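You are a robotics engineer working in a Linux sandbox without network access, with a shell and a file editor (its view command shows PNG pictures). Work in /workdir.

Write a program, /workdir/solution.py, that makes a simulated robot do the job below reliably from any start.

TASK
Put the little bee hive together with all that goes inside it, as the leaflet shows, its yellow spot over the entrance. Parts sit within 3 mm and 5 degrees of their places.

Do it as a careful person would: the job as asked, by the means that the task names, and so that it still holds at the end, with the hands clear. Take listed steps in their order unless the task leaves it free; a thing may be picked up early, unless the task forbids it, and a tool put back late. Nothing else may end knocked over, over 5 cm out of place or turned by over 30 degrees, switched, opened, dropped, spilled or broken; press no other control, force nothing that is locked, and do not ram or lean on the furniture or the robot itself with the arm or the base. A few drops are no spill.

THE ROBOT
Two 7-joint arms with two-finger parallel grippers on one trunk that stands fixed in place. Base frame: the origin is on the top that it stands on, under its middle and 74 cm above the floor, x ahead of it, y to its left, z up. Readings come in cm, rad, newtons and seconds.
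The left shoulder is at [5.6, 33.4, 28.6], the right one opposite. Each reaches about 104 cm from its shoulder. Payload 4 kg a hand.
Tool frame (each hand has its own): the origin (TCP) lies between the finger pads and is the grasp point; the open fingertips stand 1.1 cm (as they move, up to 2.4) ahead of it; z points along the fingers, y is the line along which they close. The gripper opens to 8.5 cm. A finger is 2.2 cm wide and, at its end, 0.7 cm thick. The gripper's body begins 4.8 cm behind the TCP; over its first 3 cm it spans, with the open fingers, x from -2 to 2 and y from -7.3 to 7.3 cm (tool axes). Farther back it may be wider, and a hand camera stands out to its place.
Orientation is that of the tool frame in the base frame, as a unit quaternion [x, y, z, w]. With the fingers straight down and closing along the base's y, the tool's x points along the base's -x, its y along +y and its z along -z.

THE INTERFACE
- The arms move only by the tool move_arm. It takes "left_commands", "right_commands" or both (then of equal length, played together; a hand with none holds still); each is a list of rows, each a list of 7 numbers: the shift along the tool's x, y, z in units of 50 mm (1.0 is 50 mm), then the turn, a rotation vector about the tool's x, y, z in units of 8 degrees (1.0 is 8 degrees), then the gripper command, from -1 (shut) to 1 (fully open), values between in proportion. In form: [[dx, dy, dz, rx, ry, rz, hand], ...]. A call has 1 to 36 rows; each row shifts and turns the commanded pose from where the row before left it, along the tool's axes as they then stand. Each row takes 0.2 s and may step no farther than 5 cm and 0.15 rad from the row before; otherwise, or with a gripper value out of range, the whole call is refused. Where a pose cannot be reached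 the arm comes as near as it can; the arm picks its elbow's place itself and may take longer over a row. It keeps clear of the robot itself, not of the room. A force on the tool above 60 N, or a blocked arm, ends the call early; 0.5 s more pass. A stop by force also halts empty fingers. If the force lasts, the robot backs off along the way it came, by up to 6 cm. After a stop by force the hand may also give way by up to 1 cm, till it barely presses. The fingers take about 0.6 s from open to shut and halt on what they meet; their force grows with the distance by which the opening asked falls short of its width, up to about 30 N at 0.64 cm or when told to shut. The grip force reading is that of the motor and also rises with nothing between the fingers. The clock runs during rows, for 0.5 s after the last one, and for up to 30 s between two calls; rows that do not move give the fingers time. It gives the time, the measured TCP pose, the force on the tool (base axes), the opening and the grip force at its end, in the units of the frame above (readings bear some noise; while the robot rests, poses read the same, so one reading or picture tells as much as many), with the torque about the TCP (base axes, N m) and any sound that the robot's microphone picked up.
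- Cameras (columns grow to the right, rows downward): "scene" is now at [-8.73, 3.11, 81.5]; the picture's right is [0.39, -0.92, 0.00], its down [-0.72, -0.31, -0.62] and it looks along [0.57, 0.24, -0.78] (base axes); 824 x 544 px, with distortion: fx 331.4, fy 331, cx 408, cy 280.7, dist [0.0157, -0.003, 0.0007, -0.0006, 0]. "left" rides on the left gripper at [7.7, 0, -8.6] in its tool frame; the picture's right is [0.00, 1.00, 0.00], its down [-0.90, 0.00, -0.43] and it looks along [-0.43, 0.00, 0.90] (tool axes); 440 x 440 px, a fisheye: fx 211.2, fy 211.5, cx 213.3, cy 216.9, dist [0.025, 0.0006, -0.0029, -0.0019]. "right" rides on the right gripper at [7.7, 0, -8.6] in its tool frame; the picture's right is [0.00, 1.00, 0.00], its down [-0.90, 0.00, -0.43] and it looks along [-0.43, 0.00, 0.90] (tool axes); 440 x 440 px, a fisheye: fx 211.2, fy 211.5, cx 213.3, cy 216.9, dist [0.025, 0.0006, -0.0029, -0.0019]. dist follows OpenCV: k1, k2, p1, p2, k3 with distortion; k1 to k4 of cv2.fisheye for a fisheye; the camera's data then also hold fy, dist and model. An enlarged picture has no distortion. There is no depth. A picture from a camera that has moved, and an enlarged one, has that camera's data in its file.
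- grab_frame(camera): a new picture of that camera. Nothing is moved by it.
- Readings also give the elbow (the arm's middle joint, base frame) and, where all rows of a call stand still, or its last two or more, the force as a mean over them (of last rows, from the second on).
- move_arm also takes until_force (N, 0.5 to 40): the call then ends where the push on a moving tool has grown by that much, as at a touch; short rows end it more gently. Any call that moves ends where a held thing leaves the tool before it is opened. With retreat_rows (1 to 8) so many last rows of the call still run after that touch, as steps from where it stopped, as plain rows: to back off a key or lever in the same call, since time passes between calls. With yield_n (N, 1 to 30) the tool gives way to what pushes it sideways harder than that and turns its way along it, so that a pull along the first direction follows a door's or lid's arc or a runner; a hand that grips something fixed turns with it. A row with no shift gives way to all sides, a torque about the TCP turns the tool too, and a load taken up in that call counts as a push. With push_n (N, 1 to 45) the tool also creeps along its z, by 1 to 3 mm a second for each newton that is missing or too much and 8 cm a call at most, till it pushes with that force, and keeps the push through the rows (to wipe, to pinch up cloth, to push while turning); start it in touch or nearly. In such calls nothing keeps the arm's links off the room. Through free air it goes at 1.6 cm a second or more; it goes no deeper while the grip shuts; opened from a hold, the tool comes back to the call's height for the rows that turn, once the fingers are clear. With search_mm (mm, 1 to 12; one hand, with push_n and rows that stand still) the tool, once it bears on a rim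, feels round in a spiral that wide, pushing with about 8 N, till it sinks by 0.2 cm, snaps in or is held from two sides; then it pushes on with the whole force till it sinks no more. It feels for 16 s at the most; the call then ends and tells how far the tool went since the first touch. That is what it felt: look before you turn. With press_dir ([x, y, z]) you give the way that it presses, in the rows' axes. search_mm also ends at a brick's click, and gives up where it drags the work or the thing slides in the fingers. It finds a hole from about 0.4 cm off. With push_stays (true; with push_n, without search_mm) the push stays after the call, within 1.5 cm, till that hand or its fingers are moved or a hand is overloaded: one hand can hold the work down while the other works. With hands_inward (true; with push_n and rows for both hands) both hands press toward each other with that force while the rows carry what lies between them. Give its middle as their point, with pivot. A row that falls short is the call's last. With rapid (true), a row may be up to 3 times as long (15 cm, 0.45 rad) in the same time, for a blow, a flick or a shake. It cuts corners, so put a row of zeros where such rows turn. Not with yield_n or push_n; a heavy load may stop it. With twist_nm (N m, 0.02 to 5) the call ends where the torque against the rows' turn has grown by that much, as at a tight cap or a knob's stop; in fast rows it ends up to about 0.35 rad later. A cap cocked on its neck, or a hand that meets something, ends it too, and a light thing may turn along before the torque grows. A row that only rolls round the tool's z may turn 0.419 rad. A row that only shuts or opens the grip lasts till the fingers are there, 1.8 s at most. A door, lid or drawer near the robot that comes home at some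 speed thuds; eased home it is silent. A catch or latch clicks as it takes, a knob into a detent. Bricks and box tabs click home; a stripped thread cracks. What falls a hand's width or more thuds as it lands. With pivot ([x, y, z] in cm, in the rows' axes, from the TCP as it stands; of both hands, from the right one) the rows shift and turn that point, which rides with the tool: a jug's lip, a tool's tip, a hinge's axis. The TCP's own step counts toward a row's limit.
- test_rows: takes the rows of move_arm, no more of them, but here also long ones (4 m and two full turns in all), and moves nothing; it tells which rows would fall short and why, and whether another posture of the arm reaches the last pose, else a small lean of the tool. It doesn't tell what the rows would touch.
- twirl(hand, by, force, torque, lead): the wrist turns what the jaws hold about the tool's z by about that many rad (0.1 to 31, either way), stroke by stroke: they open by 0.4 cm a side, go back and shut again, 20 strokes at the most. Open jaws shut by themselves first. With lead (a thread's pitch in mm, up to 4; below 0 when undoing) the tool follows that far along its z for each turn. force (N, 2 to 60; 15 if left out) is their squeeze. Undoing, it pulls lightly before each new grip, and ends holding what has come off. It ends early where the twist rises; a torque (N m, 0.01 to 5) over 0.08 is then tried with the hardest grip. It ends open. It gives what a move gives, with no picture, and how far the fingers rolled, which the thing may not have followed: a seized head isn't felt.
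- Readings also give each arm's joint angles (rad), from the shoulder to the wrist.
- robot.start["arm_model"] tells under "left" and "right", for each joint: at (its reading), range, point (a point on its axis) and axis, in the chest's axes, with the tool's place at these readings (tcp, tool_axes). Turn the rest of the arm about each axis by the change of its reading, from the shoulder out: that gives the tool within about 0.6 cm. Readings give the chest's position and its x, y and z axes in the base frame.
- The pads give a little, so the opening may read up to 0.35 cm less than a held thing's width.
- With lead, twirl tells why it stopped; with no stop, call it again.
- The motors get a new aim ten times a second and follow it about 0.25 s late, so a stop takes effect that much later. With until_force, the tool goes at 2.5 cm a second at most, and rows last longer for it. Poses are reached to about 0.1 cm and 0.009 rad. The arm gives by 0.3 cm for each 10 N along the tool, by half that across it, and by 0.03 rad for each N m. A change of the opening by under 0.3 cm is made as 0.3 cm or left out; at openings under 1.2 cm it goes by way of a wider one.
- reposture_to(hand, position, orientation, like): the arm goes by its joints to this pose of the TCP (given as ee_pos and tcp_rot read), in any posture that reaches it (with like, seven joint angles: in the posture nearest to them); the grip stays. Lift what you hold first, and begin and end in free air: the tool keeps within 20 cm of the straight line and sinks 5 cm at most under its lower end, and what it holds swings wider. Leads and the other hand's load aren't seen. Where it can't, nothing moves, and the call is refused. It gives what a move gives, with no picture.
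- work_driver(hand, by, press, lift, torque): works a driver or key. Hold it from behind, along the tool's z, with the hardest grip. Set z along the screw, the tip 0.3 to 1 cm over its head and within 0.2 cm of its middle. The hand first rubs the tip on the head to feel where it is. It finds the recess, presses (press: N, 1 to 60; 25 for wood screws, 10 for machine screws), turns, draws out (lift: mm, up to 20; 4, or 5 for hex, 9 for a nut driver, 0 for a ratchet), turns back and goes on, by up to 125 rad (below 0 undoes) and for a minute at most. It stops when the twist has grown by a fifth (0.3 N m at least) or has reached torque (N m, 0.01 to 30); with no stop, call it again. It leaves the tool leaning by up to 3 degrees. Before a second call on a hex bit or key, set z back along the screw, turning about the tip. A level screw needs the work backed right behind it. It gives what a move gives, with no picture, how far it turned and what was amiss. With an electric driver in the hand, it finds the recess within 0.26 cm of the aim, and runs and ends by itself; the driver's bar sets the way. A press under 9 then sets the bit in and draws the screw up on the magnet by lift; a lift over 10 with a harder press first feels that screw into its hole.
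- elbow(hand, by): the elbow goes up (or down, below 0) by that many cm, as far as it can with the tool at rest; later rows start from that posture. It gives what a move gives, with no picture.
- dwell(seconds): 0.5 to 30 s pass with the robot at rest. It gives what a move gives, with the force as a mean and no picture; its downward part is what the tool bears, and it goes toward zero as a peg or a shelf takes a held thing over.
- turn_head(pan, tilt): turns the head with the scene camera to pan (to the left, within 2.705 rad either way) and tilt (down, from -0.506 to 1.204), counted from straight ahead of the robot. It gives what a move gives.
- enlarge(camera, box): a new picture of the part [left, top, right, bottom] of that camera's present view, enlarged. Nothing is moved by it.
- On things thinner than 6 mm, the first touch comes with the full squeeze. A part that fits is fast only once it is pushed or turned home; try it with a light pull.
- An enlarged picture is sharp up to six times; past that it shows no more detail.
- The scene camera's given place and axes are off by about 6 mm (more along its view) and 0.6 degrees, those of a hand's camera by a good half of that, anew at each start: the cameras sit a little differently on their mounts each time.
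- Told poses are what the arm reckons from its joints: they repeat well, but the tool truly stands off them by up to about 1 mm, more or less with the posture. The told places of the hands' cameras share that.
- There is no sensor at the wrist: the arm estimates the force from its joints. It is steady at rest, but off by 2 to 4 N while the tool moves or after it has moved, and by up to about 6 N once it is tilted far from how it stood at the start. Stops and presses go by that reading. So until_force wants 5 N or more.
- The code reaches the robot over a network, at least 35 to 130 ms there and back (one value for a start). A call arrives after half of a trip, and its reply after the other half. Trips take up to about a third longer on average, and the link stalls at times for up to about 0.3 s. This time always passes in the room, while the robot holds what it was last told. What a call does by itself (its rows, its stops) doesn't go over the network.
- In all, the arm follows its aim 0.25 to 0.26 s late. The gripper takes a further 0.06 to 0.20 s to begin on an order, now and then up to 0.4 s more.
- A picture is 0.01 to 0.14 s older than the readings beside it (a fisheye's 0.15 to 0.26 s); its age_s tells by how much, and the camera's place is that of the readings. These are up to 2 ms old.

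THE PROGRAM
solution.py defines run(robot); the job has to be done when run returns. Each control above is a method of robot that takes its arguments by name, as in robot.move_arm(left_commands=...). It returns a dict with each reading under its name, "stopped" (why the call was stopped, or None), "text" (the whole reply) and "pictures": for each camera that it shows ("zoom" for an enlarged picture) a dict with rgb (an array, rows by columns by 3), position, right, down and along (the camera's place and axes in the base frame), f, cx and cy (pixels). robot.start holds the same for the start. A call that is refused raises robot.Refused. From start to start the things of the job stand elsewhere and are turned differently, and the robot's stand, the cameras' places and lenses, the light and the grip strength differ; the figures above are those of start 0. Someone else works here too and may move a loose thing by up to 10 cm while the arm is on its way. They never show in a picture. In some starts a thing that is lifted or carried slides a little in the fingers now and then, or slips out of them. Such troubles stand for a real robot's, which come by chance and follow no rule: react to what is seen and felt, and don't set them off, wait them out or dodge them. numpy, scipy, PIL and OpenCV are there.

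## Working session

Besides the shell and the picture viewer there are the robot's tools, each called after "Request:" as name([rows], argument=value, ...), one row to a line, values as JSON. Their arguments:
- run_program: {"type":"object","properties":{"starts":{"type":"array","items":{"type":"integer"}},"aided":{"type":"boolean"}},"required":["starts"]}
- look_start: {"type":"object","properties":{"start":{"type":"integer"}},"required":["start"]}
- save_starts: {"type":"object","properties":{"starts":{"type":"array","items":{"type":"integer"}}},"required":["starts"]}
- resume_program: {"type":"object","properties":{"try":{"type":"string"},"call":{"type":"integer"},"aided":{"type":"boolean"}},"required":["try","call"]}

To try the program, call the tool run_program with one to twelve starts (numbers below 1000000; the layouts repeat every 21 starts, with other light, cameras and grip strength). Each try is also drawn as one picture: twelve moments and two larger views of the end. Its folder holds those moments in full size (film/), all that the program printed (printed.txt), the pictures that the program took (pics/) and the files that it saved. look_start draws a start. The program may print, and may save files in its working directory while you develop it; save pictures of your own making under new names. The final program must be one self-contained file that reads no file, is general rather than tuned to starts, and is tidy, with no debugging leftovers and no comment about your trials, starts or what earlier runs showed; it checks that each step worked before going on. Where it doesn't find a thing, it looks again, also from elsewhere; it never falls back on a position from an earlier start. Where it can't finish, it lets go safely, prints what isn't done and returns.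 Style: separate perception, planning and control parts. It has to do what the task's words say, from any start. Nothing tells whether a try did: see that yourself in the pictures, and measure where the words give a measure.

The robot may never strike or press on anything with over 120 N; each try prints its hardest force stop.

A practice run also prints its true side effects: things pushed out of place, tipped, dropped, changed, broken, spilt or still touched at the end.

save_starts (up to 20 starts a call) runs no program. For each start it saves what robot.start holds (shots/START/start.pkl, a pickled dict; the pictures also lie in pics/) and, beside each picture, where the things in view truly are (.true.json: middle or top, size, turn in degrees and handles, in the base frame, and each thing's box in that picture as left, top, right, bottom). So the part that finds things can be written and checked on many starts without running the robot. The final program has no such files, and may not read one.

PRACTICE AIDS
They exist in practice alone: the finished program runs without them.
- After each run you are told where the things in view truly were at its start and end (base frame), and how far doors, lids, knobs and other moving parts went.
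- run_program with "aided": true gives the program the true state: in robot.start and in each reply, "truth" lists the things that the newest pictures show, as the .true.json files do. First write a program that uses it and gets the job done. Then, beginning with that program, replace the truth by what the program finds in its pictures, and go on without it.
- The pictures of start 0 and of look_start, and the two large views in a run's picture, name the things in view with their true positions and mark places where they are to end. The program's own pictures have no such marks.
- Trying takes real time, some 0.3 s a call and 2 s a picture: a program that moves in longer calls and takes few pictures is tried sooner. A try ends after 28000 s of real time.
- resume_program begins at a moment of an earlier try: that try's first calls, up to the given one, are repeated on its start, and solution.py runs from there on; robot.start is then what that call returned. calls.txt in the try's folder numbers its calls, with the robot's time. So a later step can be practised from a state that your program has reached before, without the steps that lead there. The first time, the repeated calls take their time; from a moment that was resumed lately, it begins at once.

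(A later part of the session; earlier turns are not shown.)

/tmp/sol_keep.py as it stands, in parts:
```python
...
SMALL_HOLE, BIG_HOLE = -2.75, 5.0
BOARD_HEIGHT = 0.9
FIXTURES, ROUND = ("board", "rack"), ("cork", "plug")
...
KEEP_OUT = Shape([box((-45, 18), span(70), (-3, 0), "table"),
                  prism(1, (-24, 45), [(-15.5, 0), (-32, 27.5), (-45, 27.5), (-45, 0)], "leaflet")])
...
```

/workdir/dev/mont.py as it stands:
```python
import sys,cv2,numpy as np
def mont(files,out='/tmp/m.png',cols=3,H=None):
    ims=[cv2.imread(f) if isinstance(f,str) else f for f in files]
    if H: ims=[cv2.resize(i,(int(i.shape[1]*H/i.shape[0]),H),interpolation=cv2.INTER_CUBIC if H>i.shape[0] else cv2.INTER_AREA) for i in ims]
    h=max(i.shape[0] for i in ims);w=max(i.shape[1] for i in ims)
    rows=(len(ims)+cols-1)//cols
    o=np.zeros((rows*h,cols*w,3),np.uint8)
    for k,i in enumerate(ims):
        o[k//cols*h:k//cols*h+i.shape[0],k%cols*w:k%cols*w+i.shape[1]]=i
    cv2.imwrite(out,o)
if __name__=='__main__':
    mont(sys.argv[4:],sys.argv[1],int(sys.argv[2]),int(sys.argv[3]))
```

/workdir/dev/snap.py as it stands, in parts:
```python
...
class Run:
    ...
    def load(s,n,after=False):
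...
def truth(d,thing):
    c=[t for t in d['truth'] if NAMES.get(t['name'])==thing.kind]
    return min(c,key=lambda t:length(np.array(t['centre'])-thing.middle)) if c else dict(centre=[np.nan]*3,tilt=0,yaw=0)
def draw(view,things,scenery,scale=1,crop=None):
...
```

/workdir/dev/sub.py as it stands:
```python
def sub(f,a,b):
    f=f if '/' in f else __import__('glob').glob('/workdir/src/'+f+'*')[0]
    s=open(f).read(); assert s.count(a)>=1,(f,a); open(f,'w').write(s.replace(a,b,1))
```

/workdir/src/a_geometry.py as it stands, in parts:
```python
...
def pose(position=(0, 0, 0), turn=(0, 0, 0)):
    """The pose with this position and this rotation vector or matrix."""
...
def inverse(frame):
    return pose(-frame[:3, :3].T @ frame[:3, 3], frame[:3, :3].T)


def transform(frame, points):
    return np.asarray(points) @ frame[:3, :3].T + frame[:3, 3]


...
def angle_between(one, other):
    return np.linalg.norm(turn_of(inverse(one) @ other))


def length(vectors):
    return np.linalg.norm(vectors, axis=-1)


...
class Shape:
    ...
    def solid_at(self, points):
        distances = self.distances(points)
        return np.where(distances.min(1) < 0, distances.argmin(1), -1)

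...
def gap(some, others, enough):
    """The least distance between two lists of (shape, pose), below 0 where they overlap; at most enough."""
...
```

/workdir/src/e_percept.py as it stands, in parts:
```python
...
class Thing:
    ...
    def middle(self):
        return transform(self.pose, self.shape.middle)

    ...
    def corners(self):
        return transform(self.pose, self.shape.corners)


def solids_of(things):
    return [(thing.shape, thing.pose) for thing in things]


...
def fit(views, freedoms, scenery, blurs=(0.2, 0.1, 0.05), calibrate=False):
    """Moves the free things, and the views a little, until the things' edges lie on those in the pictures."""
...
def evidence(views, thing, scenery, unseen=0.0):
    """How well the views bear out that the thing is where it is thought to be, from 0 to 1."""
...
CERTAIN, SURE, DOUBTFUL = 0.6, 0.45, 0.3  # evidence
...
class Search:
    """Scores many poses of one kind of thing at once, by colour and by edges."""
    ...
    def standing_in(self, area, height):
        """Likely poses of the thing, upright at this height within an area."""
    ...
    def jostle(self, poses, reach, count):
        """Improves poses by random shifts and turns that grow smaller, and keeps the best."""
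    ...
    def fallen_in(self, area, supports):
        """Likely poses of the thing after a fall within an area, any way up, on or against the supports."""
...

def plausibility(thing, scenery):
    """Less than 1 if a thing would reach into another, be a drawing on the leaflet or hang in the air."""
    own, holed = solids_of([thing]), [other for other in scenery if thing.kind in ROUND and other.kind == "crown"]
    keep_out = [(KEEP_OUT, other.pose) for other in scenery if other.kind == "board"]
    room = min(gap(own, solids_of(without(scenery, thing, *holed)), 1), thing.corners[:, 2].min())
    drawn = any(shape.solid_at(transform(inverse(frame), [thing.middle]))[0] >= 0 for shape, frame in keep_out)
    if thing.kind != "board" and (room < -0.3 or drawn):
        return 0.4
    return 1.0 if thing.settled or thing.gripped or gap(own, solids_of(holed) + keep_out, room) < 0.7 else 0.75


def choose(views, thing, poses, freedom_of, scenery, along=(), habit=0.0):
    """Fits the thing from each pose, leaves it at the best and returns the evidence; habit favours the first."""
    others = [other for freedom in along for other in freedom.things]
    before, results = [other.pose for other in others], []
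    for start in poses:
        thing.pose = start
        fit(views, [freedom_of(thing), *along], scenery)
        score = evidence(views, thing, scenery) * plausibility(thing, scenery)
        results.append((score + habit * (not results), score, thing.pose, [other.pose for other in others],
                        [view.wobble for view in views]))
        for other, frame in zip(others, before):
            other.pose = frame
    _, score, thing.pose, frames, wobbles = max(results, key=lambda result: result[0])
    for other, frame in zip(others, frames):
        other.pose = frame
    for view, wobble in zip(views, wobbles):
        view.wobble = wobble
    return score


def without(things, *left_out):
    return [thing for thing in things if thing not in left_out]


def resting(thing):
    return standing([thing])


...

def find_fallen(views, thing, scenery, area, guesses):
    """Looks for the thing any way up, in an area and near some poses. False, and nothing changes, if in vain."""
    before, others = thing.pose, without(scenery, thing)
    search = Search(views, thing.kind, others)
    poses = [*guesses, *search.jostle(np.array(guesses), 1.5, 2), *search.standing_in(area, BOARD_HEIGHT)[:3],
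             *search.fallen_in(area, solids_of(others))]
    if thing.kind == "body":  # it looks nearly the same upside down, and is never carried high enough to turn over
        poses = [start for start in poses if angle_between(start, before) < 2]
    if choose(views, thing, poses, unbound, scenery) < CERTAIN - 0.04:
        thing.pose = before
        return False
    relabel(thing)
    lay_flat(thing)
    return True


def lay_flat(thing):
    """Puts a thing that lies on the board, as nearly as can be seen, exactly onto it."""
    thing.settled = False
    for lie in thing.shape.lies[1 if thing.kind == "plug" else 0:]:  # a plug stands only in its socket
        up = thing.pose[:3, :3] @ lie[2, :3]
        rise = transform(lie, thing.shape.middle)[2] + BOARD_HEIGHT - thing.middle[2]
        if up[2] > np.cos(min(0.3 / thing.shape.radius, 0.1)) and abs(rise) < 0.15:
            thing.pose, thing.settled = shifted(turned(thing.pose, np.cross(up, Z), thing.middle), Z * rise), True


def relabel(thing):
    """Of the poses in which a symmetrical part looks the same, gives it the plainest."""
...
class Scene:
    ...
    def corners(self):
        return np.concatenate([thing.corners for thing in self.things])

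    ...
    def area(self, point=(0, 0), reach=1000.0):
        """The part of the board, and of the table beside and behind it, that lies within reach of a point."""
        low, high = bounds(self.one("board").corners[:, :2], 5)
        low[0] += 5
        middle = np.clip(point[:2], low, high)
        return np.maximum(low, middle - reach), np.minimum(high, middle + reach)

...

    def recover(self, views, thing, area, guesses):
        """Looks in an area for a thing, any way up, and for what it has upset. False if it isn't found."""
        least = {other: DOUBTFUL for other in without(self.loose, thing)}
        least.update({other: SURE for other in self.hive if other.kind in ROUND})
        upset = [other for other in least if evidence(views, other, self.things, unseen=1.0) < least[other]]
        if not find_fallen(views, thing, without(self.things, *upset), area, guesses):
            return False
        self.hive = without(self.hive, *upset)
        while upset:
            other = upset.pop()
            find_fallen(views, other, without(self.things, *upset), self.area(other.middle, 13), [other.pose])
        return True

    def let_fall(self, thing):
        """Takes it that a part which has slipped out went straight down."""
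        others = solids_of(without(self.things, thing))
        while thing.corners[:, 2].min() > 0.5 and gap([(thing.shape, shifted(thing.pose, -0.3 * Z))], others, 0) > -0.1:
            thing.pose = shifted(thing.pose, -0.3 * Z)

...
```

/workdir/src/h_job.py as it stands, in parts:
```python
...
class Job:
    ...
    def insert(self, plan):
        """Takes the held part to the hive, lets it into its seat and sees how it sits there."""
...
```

```bash
cd /workdir; awk '$1>383 && $1<665' runs/029_start2003/log.txt | grep -v ' > ' | cut -c1-215
```

```text
 384.1 !! INJECT frame 3 at [66.3, -11.12, 25.04]
 384.1 !! Setback go the part slipped out
 394.2 !! #40 trace_hive True [-0.06 -0.08 -0.  ]
 394.2   #41 recover True frame [ 66.83 -12.76   5.9 ] [20.2  0.2  0.2] moved [ 0.3  -1.67  0.01] ev 0.85 [0.82, 0.83, 0.84, 0.9]  true [66.7, -12.6, 5.9] y90.0 t20 err [ 0.13 -0.16  0.  ] cpu 14.0
 394.2 !! found frame [ 66.83 -12.76   5.9 ] [20.2  0.2  0.2] rr [ 0.13 -0.16  0.  ]
 394.2  plan right [52.06 14.21  4.3 ] [ 20. -15.  -2.] [  0. -15.   0.] w 1.4 open 3.4
 418.7   #42 refresh cpu 0.3 [0.71 0.87 0.64 0.85 0.81 0.58 0.58 0.51 0.69 0.73 0.64 0.42 0.95 0.72 0.86 0.96]
 418.7   #43 confirm True frame [ 66.8  -12.72   5.85] [20.1  0.1  0.1] moved [-0.04  0.03 -0.05] ev 0.85 [0.74, 0.87, 0.82, 0.9]  true [66.7, -12.6, 5.9] y90.0 t20 err [ 0.1  -0.12 -0.05] cpu 1.6
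 424.4    stop: stopped in row 9 (right hand): the force on the tool changed by as much as was asked; the  [[-0.2, -1.5, 0.9]]
 426.6    feel True [-0.03 -0.08 -0.12] F [ 0.7 -1.  -0.7]
 426.6   #44 confirm True frame [ 68.74 -13.34   5.71] [19.8 -1.2  0.5] moved [ 1.94 -0.62 -0.15] ev 0.54 [0.48, 0.55]  true [66.7, -12.3, 6.0] y90.0 t16 err [ 2.04 -1.04 -0.29] cpu 1.2
 426.6 !! Setback grasp the part is not between the fingers
 442.4   #45 recover True frame [ 66.81 -12.75   5.89] [  -0.2   31.6 -177. ] moved [-1.93  0.58  0.18] ev 0.85 [0.8, 0.88, 0.83, 0.89]  true [66.7, -12.6, 5.9] y90.0 t20 err [ 0.11 -0.15 -0.01] cpu 13.9
 442.4 !! found frame [ 66.81 -12.75   5.89] [  -0.2   31.6 -177. ] rr [ 0.11 -0.15 -0.01]
 442.4  plan right [52.06 14.21  4.3 ] [20. -8. -1.] [ 0. -8.  0.] w 1.4 open 3.4
 461.4   #46 refresh cpu 0.2 [0.7  0.88 0.64 0.85 0.81 0.57 0.55 0.52 0.66 0.74 0.63 0.45 0.94 0.68 0.86 0.96]
 461.4   #47 confirm True frame [ 66.76 -12.73   5.86] [  -0.2   31.5 -177.1] moved [-0.04  0.02 -0.02] ev 0.85 [0.77, 0.86, 0.82, 0.9]  true [66.7, -12.6, 5.9] y90.0 t20 err [ 0.06 -0.13 -0.04] cpu 1.4
 467.7    feel True [0.06 0.06 0.47] F [-0.4 -1.5  5.2]
 467.7   #48 confirm False frame [ 66.76 -12.73   5.86] [  -0.2   31.5 -177.1] moved [0. 0. 0.] ev 0.32 [0.33, 0.32]  true [66.5, -14.3, 5.9] y90.0 t21 err [ 0.26  1.57 -0.04] cpu 1.1
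 467.7 !! Setback grasp the part is not between the fingers
 487.9   #49 recover True frame [ 66.8  -11.09   5.95] [-0.   0.   0.4] moved [0.03 1.64 0.09] ev 0.74 [0.85, 0.43, 0.87, 0.87]  true [66.7, -11.0, 6.0] y90.0 t0 err [ 0.1  -0.09 -0.05] cpu 13.6
 487.9 !! found frame [ 66.8  -11.09   5.95] [-0.   0.   0.4] rr [ 0.1  -0.09 -0.05]
 487.9  plan right [52.06 14.21  4.3 ] [ 0. -8.  0.] [ 0. -8.  0.] w 1.4 open 3.4
 505.8   #50 refresh cpu 0.1 [0.86 0.84 0.79 0.86 0.89 0.62 0.63 0.43 0.68 0.87 0.79 0.55 0.94 0.74 0.86 0.95]
 505.8   #51 confirm True frame [ 66.78 -11.1    5.95] [-0.  -0.   0.3] moved [-0.01 -0.01  0.  ] ev 0.87 [0.85, 0.87]  true [66.7, -11.0, 6.0] y90.0 t0 err [ 0.08 -0.1  -0.05] cpu 0.6
 510.5    stop: stopped in row 11 (right hand): the force on the tool changed by as much as was asked; the [[-1.0, -0.5, 0.6]]
 511.9    stop: stopped in row 4 (right hand): the force on the tool changed by as much as was asked; the  [[-0.8, -0.3, 0.4]]
 511.9    feel False [-0.02  0.05  1.36] F [-0.8 -0.3  0.4]
 511.9   #52 confirm True frame [ 66.79 -11.09   5.95] [-0.  -0.   0.4] moved [0.01 0.01 0.  ] ev 0.86 [0.82, 0.87]  true [66.7, -11.0, 6.0] y90.0 t0 err [ 0.09 -0.09 -0.05] cpu 0.7
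 511.9 !! Setback grasp the part is not between the fingers
 522.9   #53 recover True frame [ 66.82 -11.12   5.95] [-0.   0.   0.4] moved [ 0.03 -0.03 -0.  ] ev 0.86 [0.9, 0.85, 0.86, 0.86]  true [66.7, -11.0, 6.0] y90.0 t0 err [ 0.12 -0.12 -0.05] cpu 13.8
 522.9 !! found frame [ 66.82 -11.12   5.95] [-0.   0.   0.4] rr [ 0.12 -0.12 -0.05]
 522.9  plan right [52.06 14.21  4.3 ] [-0.  0.  0.] [-0. -0.  0.] w 1.4 open 3.4
 543.2   #54 refresh cpu 0.2 [0.85 0.87 0.75 0.85 0.88 0.63 0.68 0.46 0.69 0.88 0.77 0.55 0.94 0.68 0.86 0.96]
 543.2   #55 confirm True frame [ 66.8  -11.09   5.95] [-0.   0.   0.3] moved [-0.02  0.03  0.  ] ev 0.88 [0.86, 0.88]  true [66.7, -11.0, 6.0] y90.0 t0 err [ 0.1  -0.09 -0.05] cpu 0.7
 548.0    stop: stopped in row 11 (right hand): the force on the tool changed by as much as was asked; the [[0.5, -0.5, 0.9]]
 549.3    stop: stopped in row 4 (right hand): the force on the tool changed by as much as was asked; the  [[0.6, -0.2, 1.3]]
 549.3    feel False [-0.    0.03  1.36] F [ 0.6 -0.2  1.3]
 549.3   #56 confirm True frame [ 66.82 -11.09   5.95] [-0.  -0.   0.3] moved [0.02 0.   0.  ] ev 0.85 [0.85, 0.86]  true [66.7, -11.0, 6.0] y90.0 t0 err [ 0.12 -0.09 -0.05] cpu 0.7
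 549.3 !! Setback grasp the part is not between the fingers
 565.0   #57 recover True frame [ 66.61 -14.48   5.9 ] [   0.2  -31.4 -177. ] moved [-0.21 -3.39 -0.05] ev 0.76 [0.83, 0.76, 0.63, 0.85]  true [66.5, -14.4, 5.9] y90.0 t20 err [ 0.11 -0.08  0.  ] cpu 13.6
 565.0 !! found frame [ 66.61 -14.48   5.9 ] [   0.2  -31.4 -177. ] rr [ 0.11 -0.08  0.  ]
 565.0  plan right [52.06 14.21  4.3 ] [-20. -15.   3.] [  0. -15.   0.] w 1.4 open 3.4
 583.2   #58 refresh cpu 0.2 [0.76 0.86 0.78 0.86 0.82 0.59 0.62 0.39 0.67 0.67 0.66 0.53 0.94 0.75 0.87 0.96]
 583.2   #59 confirm True frame [ 66.59 -14.47   5.92] [   0.1  -31.3 -177.1] moved [-0.02  0.01  0.02] ev 0.74 [0.81, 0.84, 0.61, 0.81]  true [66.5, -14.4, 5.9] y90.0 t20 err [ 0.09 -0.07  0.02] cpu 1.4
 588.7    stop: stopped in row 9 (right hand): the force on the tool changed by as much as was asked; the  [[-0.1, 0.3, -0.2]]
 590.9    feel True [ 0.01 -0.05  0.01] F [0.4 0.1 0.9]
 590.9   #60 confirm True frame [ 66.83 -14.17   6.09] [   0.7  -33.2 -176.5] moved [0.24 0.3  0.17] ev 0.62 [0.87, 0.41]  true [66.5, -14.8, 6.0] y90.0 t15 err [0.33 0.63 0.09] cpu 0.7
 597.4 !! Setback grasp the fingers did not close on the part
 615.9   #61 recover True frame [ 66.68 -14.48   5.82] [   0.6  -31.4 -176.9] moved [-0.14 -0.32 -0.27] ev 0.78 [0.85, 0.85, 0.61, 0.84]  true [66.5, -14.4, 5.9] y90.0 t20 err [ 0.18 -0.08 -0.08] cpu 14.0
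 615.9 !! found frame [ 66.68 -14.48   5.82] [   0.6  -31.4 -176.9] rr [ 0.18 -0.08 -0.08]
 615.9 !! Impasse build_in the frame could not be brought to its seat
 615.9 !! SKIP frame
 615.9 ===== frame
 615.9  plan right [52.07 11.51  4.3 ] [-27. -46.  83.] [  0. -45.   0.] w 1.4 open 3.4
 639.3   #62 refresh cpu 0.2 [0.87 0.86 0.79 0.85 0.85 0.72 0.7  0.52 9.   9.   0.89 0.62 0.94 0.75 0.32 9.  ]
 639.3   #63 confirm True frame [78.77 -7.23  7.55] [-18.9 -91.  -98. ] moved [0. 0. 0.] ev 0.53 [0.42, 0.0, 0.6, 0.0]  true [66.7, -10.9, 6.0] y90.0 t0 err [12.07  3.67  1.55] cpu 2.9
 647.0    feel True [ 0.01 -0.    0.01] F [ 0.4  2.1 -0.1]
 647.0   #64 confirm True frame [78.77 -7.23  7.55] [-18.9 -91.  -98. ] moved [0. 0. 0.] ev 0.47 [0.47, 0.0]  true [66.7, -10.9, 6.0] y90.0 t0 err [12.07  3.67  1.55] cpu 1.2
 649.7 !! Setback grasp the fingers did not close on the part
 663.8   #65 recover True frame [ 66.77 -11.13   5.95] [  -0.    -0.  -179.6] moved [-12.   -3.9  -1.6] ev 0.83 [0.78, 0.84, 0.85, 0.86]  true [66.7, -10.9, 6.0] y90.0 t0 err [ 0.07 -0.23 -0.05] cpu 13.5
 663.8 !! found frame [ 66.77 -11.13   5.95] [  -0.    -0.  -179.6] rr [ 0.07 -0.23 -0.05]
 663.8  plan right [52.07 11.51  4.3 ] [-0.  0.  0.] [-0. -0.  0.] w 1.4 open 3.4
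```

```bash
cd /workdir; awk '$1>383 && $1<645' runs/029_start2004/log.txt | grep -v ' > '| cut -c1-215
```

```text
 384.6 !! INJECT frame 7 at [65.18, -4.84, 27.9]
 384.6 !! Setback go the part slipped out
 395.4   #39 recover True frame [66.49 -7.47  6.5 ] [16.1  3.1 -5.4] moved [ 0.83 -2.64 -1.88] ev 0.57 [0.53, 0.63, 0.58, 0.54]  true [66.3, -8.2, 6.1] y90.0 t27 err [0.19 0.73 0.4 ] cpu 16.0
 395.4 !! found frame [66.49 -7.47  6.5 ] [16.1  3.1 -5.4] 7 err [0.19 0.73 0.4 ]
 395.4  plan right [51.94 19.31  4.3 ] [ 14. -13.  -8.] [ -0. -15.  -0.] w 1.4 open 1.75
 418.5   #40 refresh cpu 0.3 [0.78 0.89 0.72 0.88 0.88 0.63 0.77 0.43 0.55 0.82 0.5  0.68 0.95 0.68 0.84 0.8 ]
 418.5   #41 confirm True frame [66.19 -7.48  6.67] [18.1  0.9 -3.3] moved [-0.29 -0.    0.16] ev 0.59 [0.29, 0.55, 0.7, 0.56]  true [66.3, -8.2, 6.1] y90.0 t27 err [-0.11  0.72  0.57] cpu 3.2
 426.5    feel True [ 0.03 -0.03  0.19] F [ 0.6 -1.6  3. ]
 426.5   #42 confirm True frame [65.67 -7.58  6.58] [18.   1.7 -0.7] moved [-0.52 -0.1  -0.09] ev 0.64 [0.34, 0.7]  true [66.3, -8.1, 6.1] y90.0 t27 err [-0.63  0.52  0.48] cpu 0.7
 426.5 !! Setback grasp the part is not between the fingers
 441.6   #43 recover True frame [65.76 -7.53  6.68] [17.8 -0.   0.2] moved [0.09 0.05 0.1 ] ev 0.60 [0.51, 0.51, 0.69, 0.63]  true [66.4, -8.1, 6.1] y90.0 t26 err [-0.64  0.57  0.58] cpu 15.0
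 441.6 !! found frame [65.76 -7.53  6.68] [17.8 -0.   0.2] rr [-0.64  0.57  0.58]
 441.6  plan right [51.94 19.31  4.3 ] [ -0. -15.  -0.] [ -0. -15.  -0.] w 1.4 open 3.4
 462.4   #44 refresh cpu 0.1 [0.83 0.89 0.76 0.88 0.93 0.66 0.94 0.38 0.63 0.77 0.44 0.67 0.95 0.88 0.84 0.88]
 462.4   #45 confirm True frame [ 66.43 -16.09   5.95] [ -0.    0.  179.9] moved [-0.02 -0.03 -0.  ] ev 0.68 [0.95, 0.62]  true [66.5, -16.0, 6.0] y90.0 t0 err [-0.07 -0.09 -0.05] cpu 0.7
 467.3    stop: stopped in row 11 (right hand): the force on the tool changed by as much as was asked; the [[0.3, -1.1, 0.6]]
 468.6    stop: stopped in row 3 (right hand): the force on the tool changed by as much as was asked; the  [[-1.0, -0.7, 2.5]]
 468.6    feel False [-0.01  0.02  1.34] F [-1.  -0.7  2.5]
 468.6   #46 confirm True frame [ 66.44 -16.08   5.95] [   0.   -0. -180.] moved [ 0.01  0.01 -0.  ] ev 0.66 [0.91, 0.61]  true [66.5, -16.0, 6.0] y90.0 t0 err [-0.06 -0.08 -0.05] cpu 0.7
 468.6 !! Setback grasp the part is not between the fingers
 487.7   #47 recover True frame [ 66.5  -16.07   5.95] [ -0.   0. 180.] moved [0.06 0.01 0.  ] ev 0.54 [0.35, 0.81, 0.5, 0.54]  true [66.5, -16.0, 6.0] y90.0 t0 err [ 0.   -0.07 -0.05] cpu 23.5
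 487.7 !! found frame [ 66.5  -16.07   5.95] [ -0.   0. 180.] rr [ 0.   -0.07 -0.05]
 487.7  plan right [51.94 19.31  4.3 ] [ -0. -23.  -0.] [ -0. -23.  -0.] w 1.4 open 3.4
 516.8   #48 refresh cpu 0.1 [0.83 0.89 0.76 0.88 0.94 0.68 0.95 0.38 0.66 0.8  0.45 0.65 0.95 0.87 0.84 0.86]
 516.8   #49 confirm True frame [ 66.43 -16.08   5.95] [  0.    0.  179.9] moved [-0.07 -0.01 -0.  ] ev 0.68 [0.97, 0.62]  true [66.5, -16.0, 6.0] y90.0 t0 err [-0.07 -0.08 -0.05] cpu 0.6
 521.7    stop: stopped in row 12 (right hand): the force on the tool changed by as much as was asked; the [[-1.1, -0.3, 0.8]]
 523.0    stop: stopped in row 3 (right hand): the force on the tool changed by as much as was asked; the  [[0.8, -1.6, -1.0]]
 523.0    feel False [0.02 0.   1.3 ] F [ 0.8 -1.6 -1. ]
 523.0   #50 confirm True frame [ 66.43 -16.09   5.95] [   0.    -0.  -179.9] moved [-0.   -0.01 -0.  ] ev 0.69 [0.94, 0.64]  true [66.5, -16.0, 6.0] y90.0 t0 err [-0.07 -0.09 -0.05] cpu 0.7
 523.0 !! Setback grasp the part is not between the fingers
 533.7   #51 recover True frame [ 66.48 -16.09   5.95] [  0.   0. 180.] moved [0.04 0.   0.  ] ev 0.50 [0.95, 0.38, 0.6, 0.5]  true [66.5, -16.0, 6.0] y90.0 t0 err [-0.02 -0.09 -0.05] cpu 22.4
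 533.7 !! found frame [ 66.48 -16.09   5.95] [  0.   0. 180.] rr [-0.02 -0.09 -0.05]
 533.7  plan right [51.94 19.31  4.3 ] [ -0. -15.  -0.] [ -0. -15.  -0.] w 1.4 open 3.4
 563.4   #52 refresh cpu 0.1 [0.84 0.89 0.76 0.88 0.94 0.68 0.95 0.37 0.67 0.8  0.44 0.66 0.95 0.88 0.82 0.86]
 563.4   #53 confirm True frame [ 66.42 -16.08   5.95] [  0.    0.  179.9] moved [-0.06  0.01 -0.  ] ev 0.69 [0.95, 0.63]  true [66.5, -16.0, 6.0] y90.0 t0 err [-0.08 -0.08 -0.05] cpu 0.6
 568.1    stop: stopped in row 11 (right hand): the force on the tool changed by as much as was asked; the [[-0.1, -0.8, 1.8]]
 569.5    stop: stopped in row 4 (right hand): the force on the tool changed by as much as was asked; the  [[0.0, -2.3, 2.6]]
 569.5    feel False [-0.02 -0.03  1.3 ] F [ 0.  -2.3  2.6]
 569.5   #54 confirm True frame [ 66.44 -16.09   5.95] [ -0.    0.  179.9] moved [ 0.02 -0.01 -0.  ] ev 0.68 [0.92, 0.63]  true [66.5, -16.0, 6.0] y90.0 t0 err [-0.06 -0.09 -0.05] cpu 0.7
 569.5 !! Setback grasp the part is not between the fingers
 584.6   #55 recover True frame [ 66.47 -12.71   5.89] [ -0.  -31.4 177.2] moved [ 0.03  3.39 -0.06] ev 0.83 [0.88, 0.86, 0.76, 0.79]  true [66.5, -12.7, 5.9] y90.0 t20 err [-0.03 -0.01 -0.01] cpu 24.2
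 584.6 !! found frame [ 66.47 -12.71   5.89] [ -0.  -31.4 177.2] rr [-0.03 -0.01 -0.01]
 584.6  plan right [51.94 19.31  4.3 ] [ 17. -23.  -3.] [ -0. -23.  -0.] w 1.4 open 3.4
 614.2   #56 refresh cpu 0.2 [0.79 0.89 0.7  0.88 0.9  0.66 0.77 0.8  0.78 0.83 0.53 0.69 0.95 0.76 0.82 0.89]
 614.2   #57 confirm True frame [65.77 -7.5   6.7 ] [19.2  0.3  0.1] moved [0.   0.03 0.02] ev 0.63 [0.33, 0.64, 0.69, 0.63]  true [66.4, -8.1, 6.1] y90.0 t26 err [-0.63  0.6   0.6 ] cpu 1.3
 620.6    feel True [-0.05 -0.11 -0.04] F [ 1.1  0.4 -0.7]
 620.6   #58 confirm True frame [66.58 -8.37  6.57] [20.3 -5.8 -0.8] moved [ 0.81 -0.87 -0.14] ev 0.79 [0.84, 0.74]  true [66.4, -7.9, 6.1] y90.0 t24 err [ 0.18 -0.47  0.47] cpu 0.8
 620.6 !! Setback grasp the part is not between the fingers
 640.1   #59 recover True frame [66.35 -7.93  6.06] [23.8 -0.1  0. ] moved [-0.23  0.44 -0.5 ] ev 0.88 [0.89, 0.92, 0.84, 0.88]  true [66.4, -7.9, 6.1] y90.0 t24 err [-0.05 -0.03 -0.04] cpu 14.7
 640.1 !! found frame [66.35 -7.93  6.06] [23.8 -0.1  0. ] rr [-0.05 -0.03 -0.04]
 640.1 !! Impasse build_in the frame could not be brought to its seat
 640.1 !! SKIP frame
 640.1 ===== frame
 640.1  plan right [51.94 16.61  4.3 ] [  0. -15.   0.] [ -0. -15.  -0.] w 1.4 open 3.4
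```

```bash
cd /workdir; cat > /tmp/t6.py <<'E'
exec(open('/workdir/dev/snap.py').read().split("if __name__")[0])
R=Run(sys.argv[1]);ims=[]
for n in map(int,sys.argv[2:]):
    sc,V,t,d=R.load(n,True);F=[x for x in sc.loose if x.kind=='frame']
    print(n,d['name'],[('%s t%.0f e%.2f'%(x.middle.round(1),np.degrees(np.arcsin(x.pose[1,2])),evidence(V,x,sc.things))) for x in F])
    print('   true',[(x['centre'],x['tilt']) for x in d['truth'] if x['name']=='wax frame'])
    ims+=[draw(v,[t]+without(F,t),sc.things,2,1.6) for v in (V[0],V[-1])]
mont(ims,'/tmp/m.png',4,330)
E
python3 /tmp/t6.py 029_start2003 41 43 44 48 49 57
```

```text
41 recover ['[78.8 -7.2  7.6] t69 e0.37', '[ 66.7 -21.1   6. ] t0 e0.59', '[ 66.8 -26.1   5.9] t0 e0.61', '[ 66.8 -12.8   5.9] t-20 e0.69']
   true [([66.5, -26.0, 6.0], 0), ([66.5, -21.0, 6.0], 0), ([66.5, -16.0, 6.0], 0), ([66.7, -12.6, 5.9], 20)]
43 confirm ['[78.8 -7.2  7.6] t69 e0.51', '[ 66.7 -21.1   6. ] t0 e0.69', '[ 66.8 -26.1   5.9] t0 e0.73', '[ 66.8 -12.7   5.9] t-20 e0.69']
   true [([66.5, -26.0, 6.0], 0), ([66.5, -21.0, 6.0], 0), ([66.5, -16.0, 6.0], 0), ([66.7, -12.6, 5.9], 20)]
44 confirm ['[78.8 -7.2  7.6] t69 e0.57', '[ 66.7 -21.1   6. ] t0 e0.64', '[ 66.8 -26.1   5.9] t0 e0.67', '[ 68.7 -13.3   5.7] t-20 e0.49']
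   true [([66.5, -26.0, 6.0], 0), ([66.5, -21.0, 6.0], 0), ([66.5, -15.5, 6.0], 6), ([66.7, -12.3, 6.0], 16)]
48 confirm ['[78.8 -7.2  7.6] t69 e0.53', '[ 66.7 -21.1   6. ] t0 e0.68', '[ 66.8 -26.1   5.9] t0 e0.67', '[ 66.8 -12.7   5.9] t-20 e0.32']
   true [([66.5, -26.0, 6.0], 0), ([66.5, -21.0, 6.0], 0), ([66.5, -14.3, 5.9], 21), ([66.7, -10.9, 6.0], 1)]
49 recover ['[78.8 -7.2  7.6] t69 e0.39', '[ 66.7 -21.1   6. ] t0 e0.62', '[ 66.8 -26.1   5.9] t0 e0.63', '[ 66.8 -11.1   6. ] t0 e0.57']
   true [([66.5, -26.0, 6.0], 0), ([66.5, -21.0, 6.0], 0), ([66.5, -14.4, 5.9], 20), ([66.7, -11.0, 6.0], 0)]
57 recover ['[78.8 -7.2  7.6] t69 e0.35', '[ 66.7 -21.1   6. ] t0 e0.61', '[ 66.8 -26.1   5.9] t0 e0.61', '[ 66.6 -14.5   5.9] t20 e0.67']
   true [([66.5, -26.0, 6.0], 0), ([66.5, -21.0, 6.0], 0), ([66.5, -14.4, 5.9], 20), ([66.7, -11.0, 6.0], 0)]
```

View /tmp/m.png

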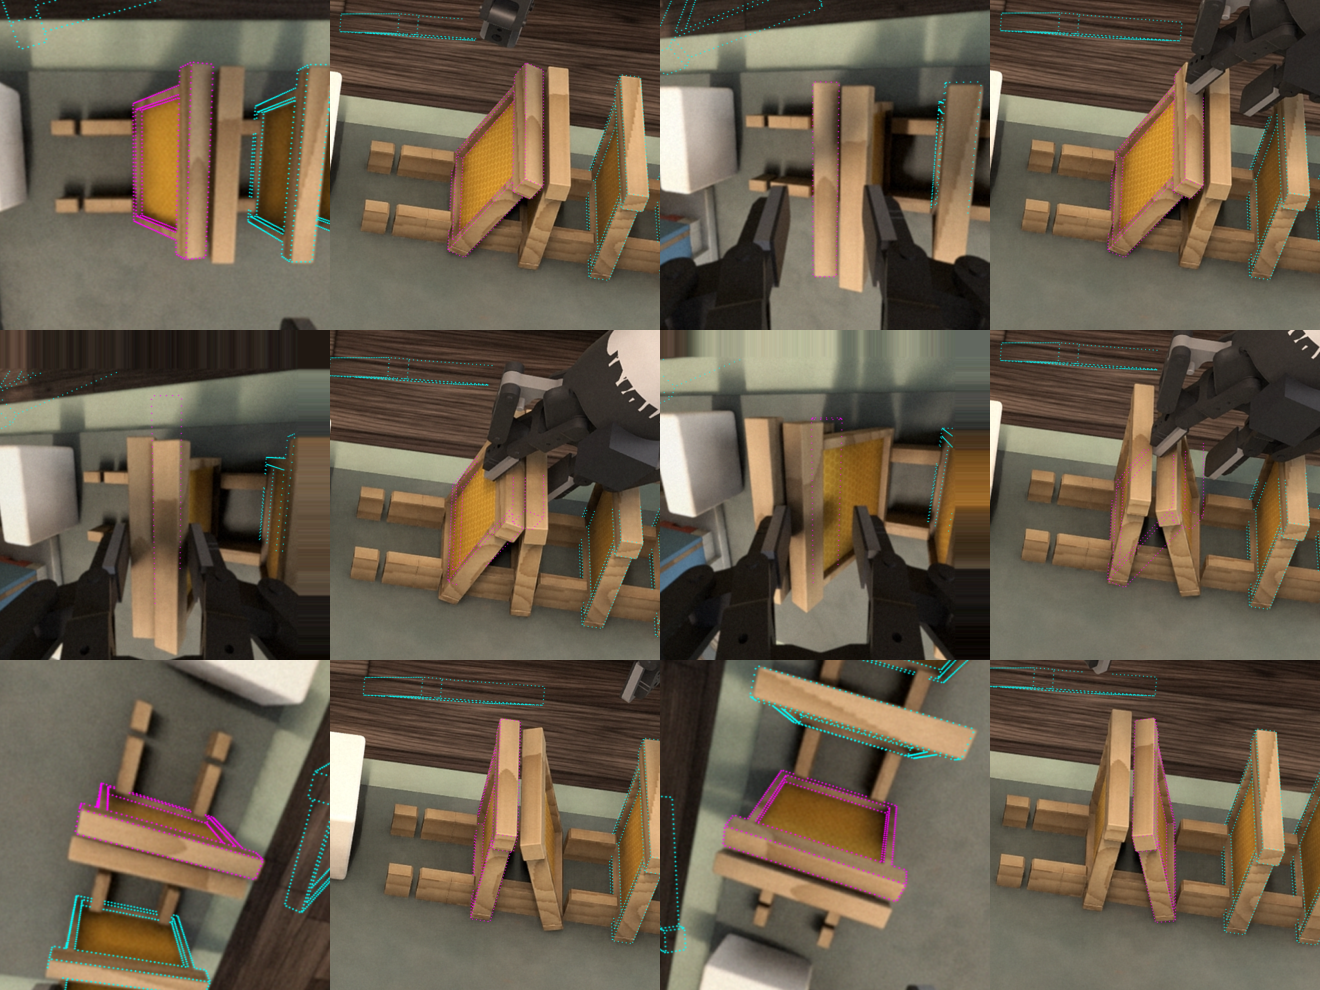

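```bash
cd /workdir; cat > /tmp/t7.py <<'E'
exec(open('/workdir/dev/snap.py').read().split("if __name__")[0])
out=[]
for f in sorted(glob.glob('/workdir/runs/02[3-9]*/snaps.pkl')):
    S=pickle.load(open(f,'rb'))
    for n,d in enumerate(S):
        if d['name'] in('recover','measure','confirm') and d['result']:
            T=[Thing(k,p) for k,p in d['after']];t=T[d['thing']]
            if d['name']!='recover' and n%5: continue
            if not length(t.middle-truth(d,t)['centre'])<.4: continue
            G=[(round(float(gap(solids_of([t]),solids_of([o]),0)),2),o.kind) for o in without(T,t)]
            out.append((min(G),t.kind,d['name'],f.split('/')[3],n))
out.sort();print(len(out));[print(o) for o in out[:28]]
E
OMP_NUM_THREADS=1 python3 /tmp/t7.py
```

```text
1048
((-0.28, 'crown'), 'cork', 'measure', '023_start1104', 105)
((-0.28, 'crown'), 'cork', 'measure', '023_start1106', 100)
((-0.28, 'crown'), 'cork', 'measure', '026_start30', 80)
((-0.28, 'crown'), 'cork', 'measure', '026_start32', 85)
((-0.28, 'crown'), 'cork', 'measure', '027_start33', 80)
((-0.28, 'crown'), 'cork', 'measure', '029_start2001', 115)
((-0.28, 'crown'), 'plug', 'measure', '024_start22', 85)
((-0.28, 'crown'), 'plug', 'measure', '024_start27', 85)
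((-0.28, 'crown'), 'plug', 'measure', '029_start2001', 125)
((-0.28, 'crown'), 'plug', 'recover', '023_start1106', 104)
((-0.28, 'crown'), 'plug', 'recover', '024_start25', 99)
((-0.28, 'crown'), 'plug', 'recover', '029_start2001', 145)
((-0.28, 'crown'), 'plug', 'recover', '029_start2001', 150)
((-0.28, 'crown'), 'plug', 'recover', '029_start2003', 162)
((-0.28, 'crown'), 'plug', 'recover', '029_start2003', 167)
((-0.28, 'crown'), 'plug', 'recover', '029_start2007', 142)
((-0.28, 'crown'), 'plug', 'recover', '029_start2007', 161)
((-0.28, 'crown'), 'plug', 'recover', '029_start2007', 166)
((-0.28, 'frame'), 'frame', 'recover', '023_start1105', 50)
((-0.27, 'board'), 'excluder', 'recover', '023_start1109', 30)
((-0.27, 'crown'), 'cork', 'measure', '024_start24', 80)
((-0.27, 'crown'), 'cork', 'measure', '027_start37', 80)
((-0.27, 'crown'), 'cork', 'measure', '028_start45', 80)
((-0.27, 'crown'), 'cork', 'measure', '029_start2003', 145)
((-0.27, 'crown'), 'plug', 'measure', '027_start34', 95)
((-0.27, 'crown'), 'plug', 'measure', '027_start36', 115)
((-0.27, 'crown'), 'plug', 'measure', '028_start38', 85)
((-0.27, 'crown'), 'plug', 'measure', '028_start40', 85)
```

```bash
cd /workdir; sed -i "s/for o in without(T,t)\]/for o in without(T,t) if not (o.kind=='crown' and t.kind in ROUND)]/; s/out\[:28\]/out[:16]/" /tmp/t7.py; OMP_NUM_THREADS=1 python3 /tmp/t7.py
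```

```text
1048
((-0.28, 'frame'), 'frame', 'recover', '023_start1105', 50)
((-0.27, 'board'), 'excluder', 'recover', '023_start1109', 30)
((-0.26, 'frame'), 'frame', 'recover', '023_start1105', 49)
((-0.21, 'board'), 'excluder', 'recover', '023_start1109', 31)
((-0.21, 'board'), 'excluder', 'recover', '023_start1109', 32)
((-0.21, 'board'), 'excluder', 'recover', '023_start1109', 33)
((-0.2, 'board'), 'excluder', 'recover', '027_start36', 41)
((-0.2, 'frame'), 'excluder', 'recover', '024_start26', 21)
((-0.2, 'frame'), 'excluder', 'recover', '024_start26', 22)
((-0.2, 'rack'), 'excluder', 'recover', '024_start26', 25)
((-0.19, 'body'), 'excluder', 'measure', '029_start2001', 35)
((-0.19, 'feeder'), 'fondant', 'measure', '029_start2006', 90)
((-0.19, 'rack'), 'excluder', 'recover', '024_start26', 23)
((-0.19, 'rack'), 'excluder', 'recover', '024_start26', 24)
((-0.18, 'board'), 'excluder', 'recover', '027_start36', 30)
((-0.15, 'feeder'), 'fondant', 'measure', '024_start22', 65)
```

```bash
cd /workdir; python3 - <<'E'
import sys,re; sys.path.insert(0,'dev')
from sub import sub
s=open('src/e_percept.py').read()
a=s.index('def plausibility');b=s.index('def choose')
s=s[:a]+'''def in_hole(thing, other):
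    """Whether the thing is a round part at one of the holes of the other."""
    spot = transform(inverse(other.pose), thing.middle)[:2]
    return thing.kind in ROUND and other.kind == "crown" and length(spot - [(0, SMALL_HOLE), (0, BIG_HOLE)]).min() < 1.2


def plausibility(thing, scenery):
    """Less than 1 if a thing would reach into another, be a drawing on the leaflet or have nothing to rest on."""
    own, holed = solids_of([thing]), [other for other in scenery if in_hole(thing, other)]
    keep_out = [(KEEP_OUT, other.pose) for other in scenery if other.kind == "board" != thing.kind]
    for shape, frame in keep_out:
        at_middle, underneath = shape.solid_at(transform(inverse(frame), [thing.middle, thing.middle * (1, 1, 0) + X - Z]))
        if at_middle >= 0 or underneath < 0 and not thing.gripped:
            return 0.4
    room = min(gap(own, solids_of(without(scenery, thing, *holed)), 1), thing.corners[:, 2].min())
    if room < -0.22 and thing.kind != "board":
        return 0.4 if room < -0.3 else 0.85
    return 1.0 if thing.settled or thing.gripped or gap(own, solids_of(holed) + keep_out, room) < 0.7 else 0.75


'''+s[b:]
a=s.index('def find_fallen');b=s.index('def lay_flat')
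s=s[:a]+'''def still_there(views, thing, scenery):
    """False if the views show the thing's place and do not bear out that it is there."""
    before = thing.pose
    fit(views, [resting(thing)], scenery)
    score = evidence(views, thing, scenery, unseen=1.0) * plausibility(thing, scenery)
    thing.pose = before
    return score > CERTAIN


def find_fallen(views, thing, scenery, area, guesses, habit=0.0):
    """Looks for the thing any way up, in an area and near some poses. False, and nothing changes, if in vain."""
    before, others = thing.pose, without(scenery, thing)
    search = Search(views, thing.kind, others)
    poses = [*guesses, *search.jostle(np.array(guesses), 1.5, 2), *search.standing_in(area, BOARD_HEIGHT)[:3],
             *search.fallen_in(area, solids_of(others))]
    if thing.kind == "body":  # it looks nearly the same upside down, and is never carried high enough to turn over
        poses = [start for start in poses if angle_between(start, before) < 2]
    if choose(views, thing, poses, unbound, scenery, habit=habit) < CERTAIN - 0.04:
        thing.pose = before
        return False
    relabel(thing)
    lay_flat(thing)
    return True


'''+s[b:]
a=s.index('    def recover');b=s.index('    def let_fall')
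s=s[:a]+'''    def recover(self, views, thing, area, guesses):
        """Looks in an area for a thing, any way up, and for what it has upset. False if it isn't found."""
        movable = without(self.loose, thing) + [other for other in self.hive if other.kind in ROUND]
        doubted = [other for other in movable if not still_there(views, other, without(self.things, thing))]
        if not find_fallen(views, thing, without(self.things, *doubted), area, guesses):
            return False
        while doubted:
            other = doubted.pop()
            known, middle = without(self.things, *doubted), other.middle
            if not still_there(views, other, known):
                found = find_fallen(views, other, known, self.area(middle, 13), [other.pose], habit=0.1)
                if length(other.middle - middle) > 0.3 if found else evidence(views, other, known, 1.0) < DOUBTFUL:
                    self.hive = without(self.hive, other)
        return True

'''+s[b:]
open('src/e_percept.py','w').write(s)
E
cat > /tmp/t8.py <<'E'
exec(open('/workdir/dev/snap.py').read().split("if __name__")[0])
_ff=find_fallen
def find_fallen(v,t,*a,**k):
    r=_ff(v,t,*a,**k);LOG.append((t.kind,r));return r
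for spec in sys.argv[1:]:
    run,ns=spec.split(':');R=Run(run)
    for n in ([k for k,s in enumerate(R.snaps) if s['name']=='recover'] if ns=='all' else map(int,ns.split(','))):
        sc,V,t,d=R.load(n);LOG=[];t0=time.process_time();h=len(sc.hive)
        r=sc.recover(V,t,*d['args'])
        bad=[(x.kind,x.middle.round(1).tolist(),truth(d,x)['centre']) for x in sc.loose+[y for y in sc.hive if y.kind in ROUND] if length(x.middle-truth(d,x)['centre'])>.4]
        print(run,n,t.kind,r,'was',d['result'],LOG[1:],'%.0fs'%(time.process_time()-t0),'hive-%d'%(h-len(sc.hive)) if h>len(sc.hive) else '','BAD %s'%bad if bad else '',flush=True)
E
export OMP_NUM_THREADS=1; (python3 /tmp/t8.py 029_start2003:41,45,49,53,57,61,161,166 029_start2007:138,146,165 028_start1111:62 > /tmp/a.txt &  python3 /tmp/t8.py 029_start2004:39,43,47,51,55,59 029_start2001:130,149,154 > /tmp/b.txt; wait); cat /tmp/a.txt /tmp/b.txt
```

```text
029_start2003 41 frame True was True [('frame', True)] 27s  
029_start2003 45 frame True was True [('frame', True)] 25s  
029_start2003 49 frame True was True [('frame', True)] 25s  
029_start2003 53 frame True was True [('frame', True)] 25s  
029_start2003 57 frame True was True [('frame', True)] 25s  
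029_start2003 61 frame True was True [('frame', True)] 25s  
029_start2003 161 roof True was True [] 18s  
029_start2003 166 roof True was True [] 18s  
029_start2007 138 roof True was True [] 18s  
029_start2007 146 roof True was True [] 18s  
029_start2007 165 roof True was True [] 18s  
028_start1111 62 frame True was False [] 15s  
029_start2004 39 frame True was True [('frame', True), ('frame', True)] 39s  
029_start2004 43 frame True was True [('frame', True)] 27s  
029_start2004 47 frame True was True [('frame', True), ('frame', True)] 39s  
029_start2004 51 frame True was True [('frame', True), ('frame', True)] 36s  
029_start2004 55 frame True was True [('frame', True), ('frame', True)] 34s  
029_start2004 59 frame True was True [] 14s  
029_start2001 130 roof True was True [('cork', True)] 32s hive-1 
029_start2001 149 roof True was True [] 18s  BAD [('cork', [51.9, 22.6, 15.7], [51.9, 22.7, 16.3])]
029_start2001 154 roof True was True [] 18s  BAD [('cork', [51.9, 22.6, 15.7], [51.9, 22.7, 16.3])]
```

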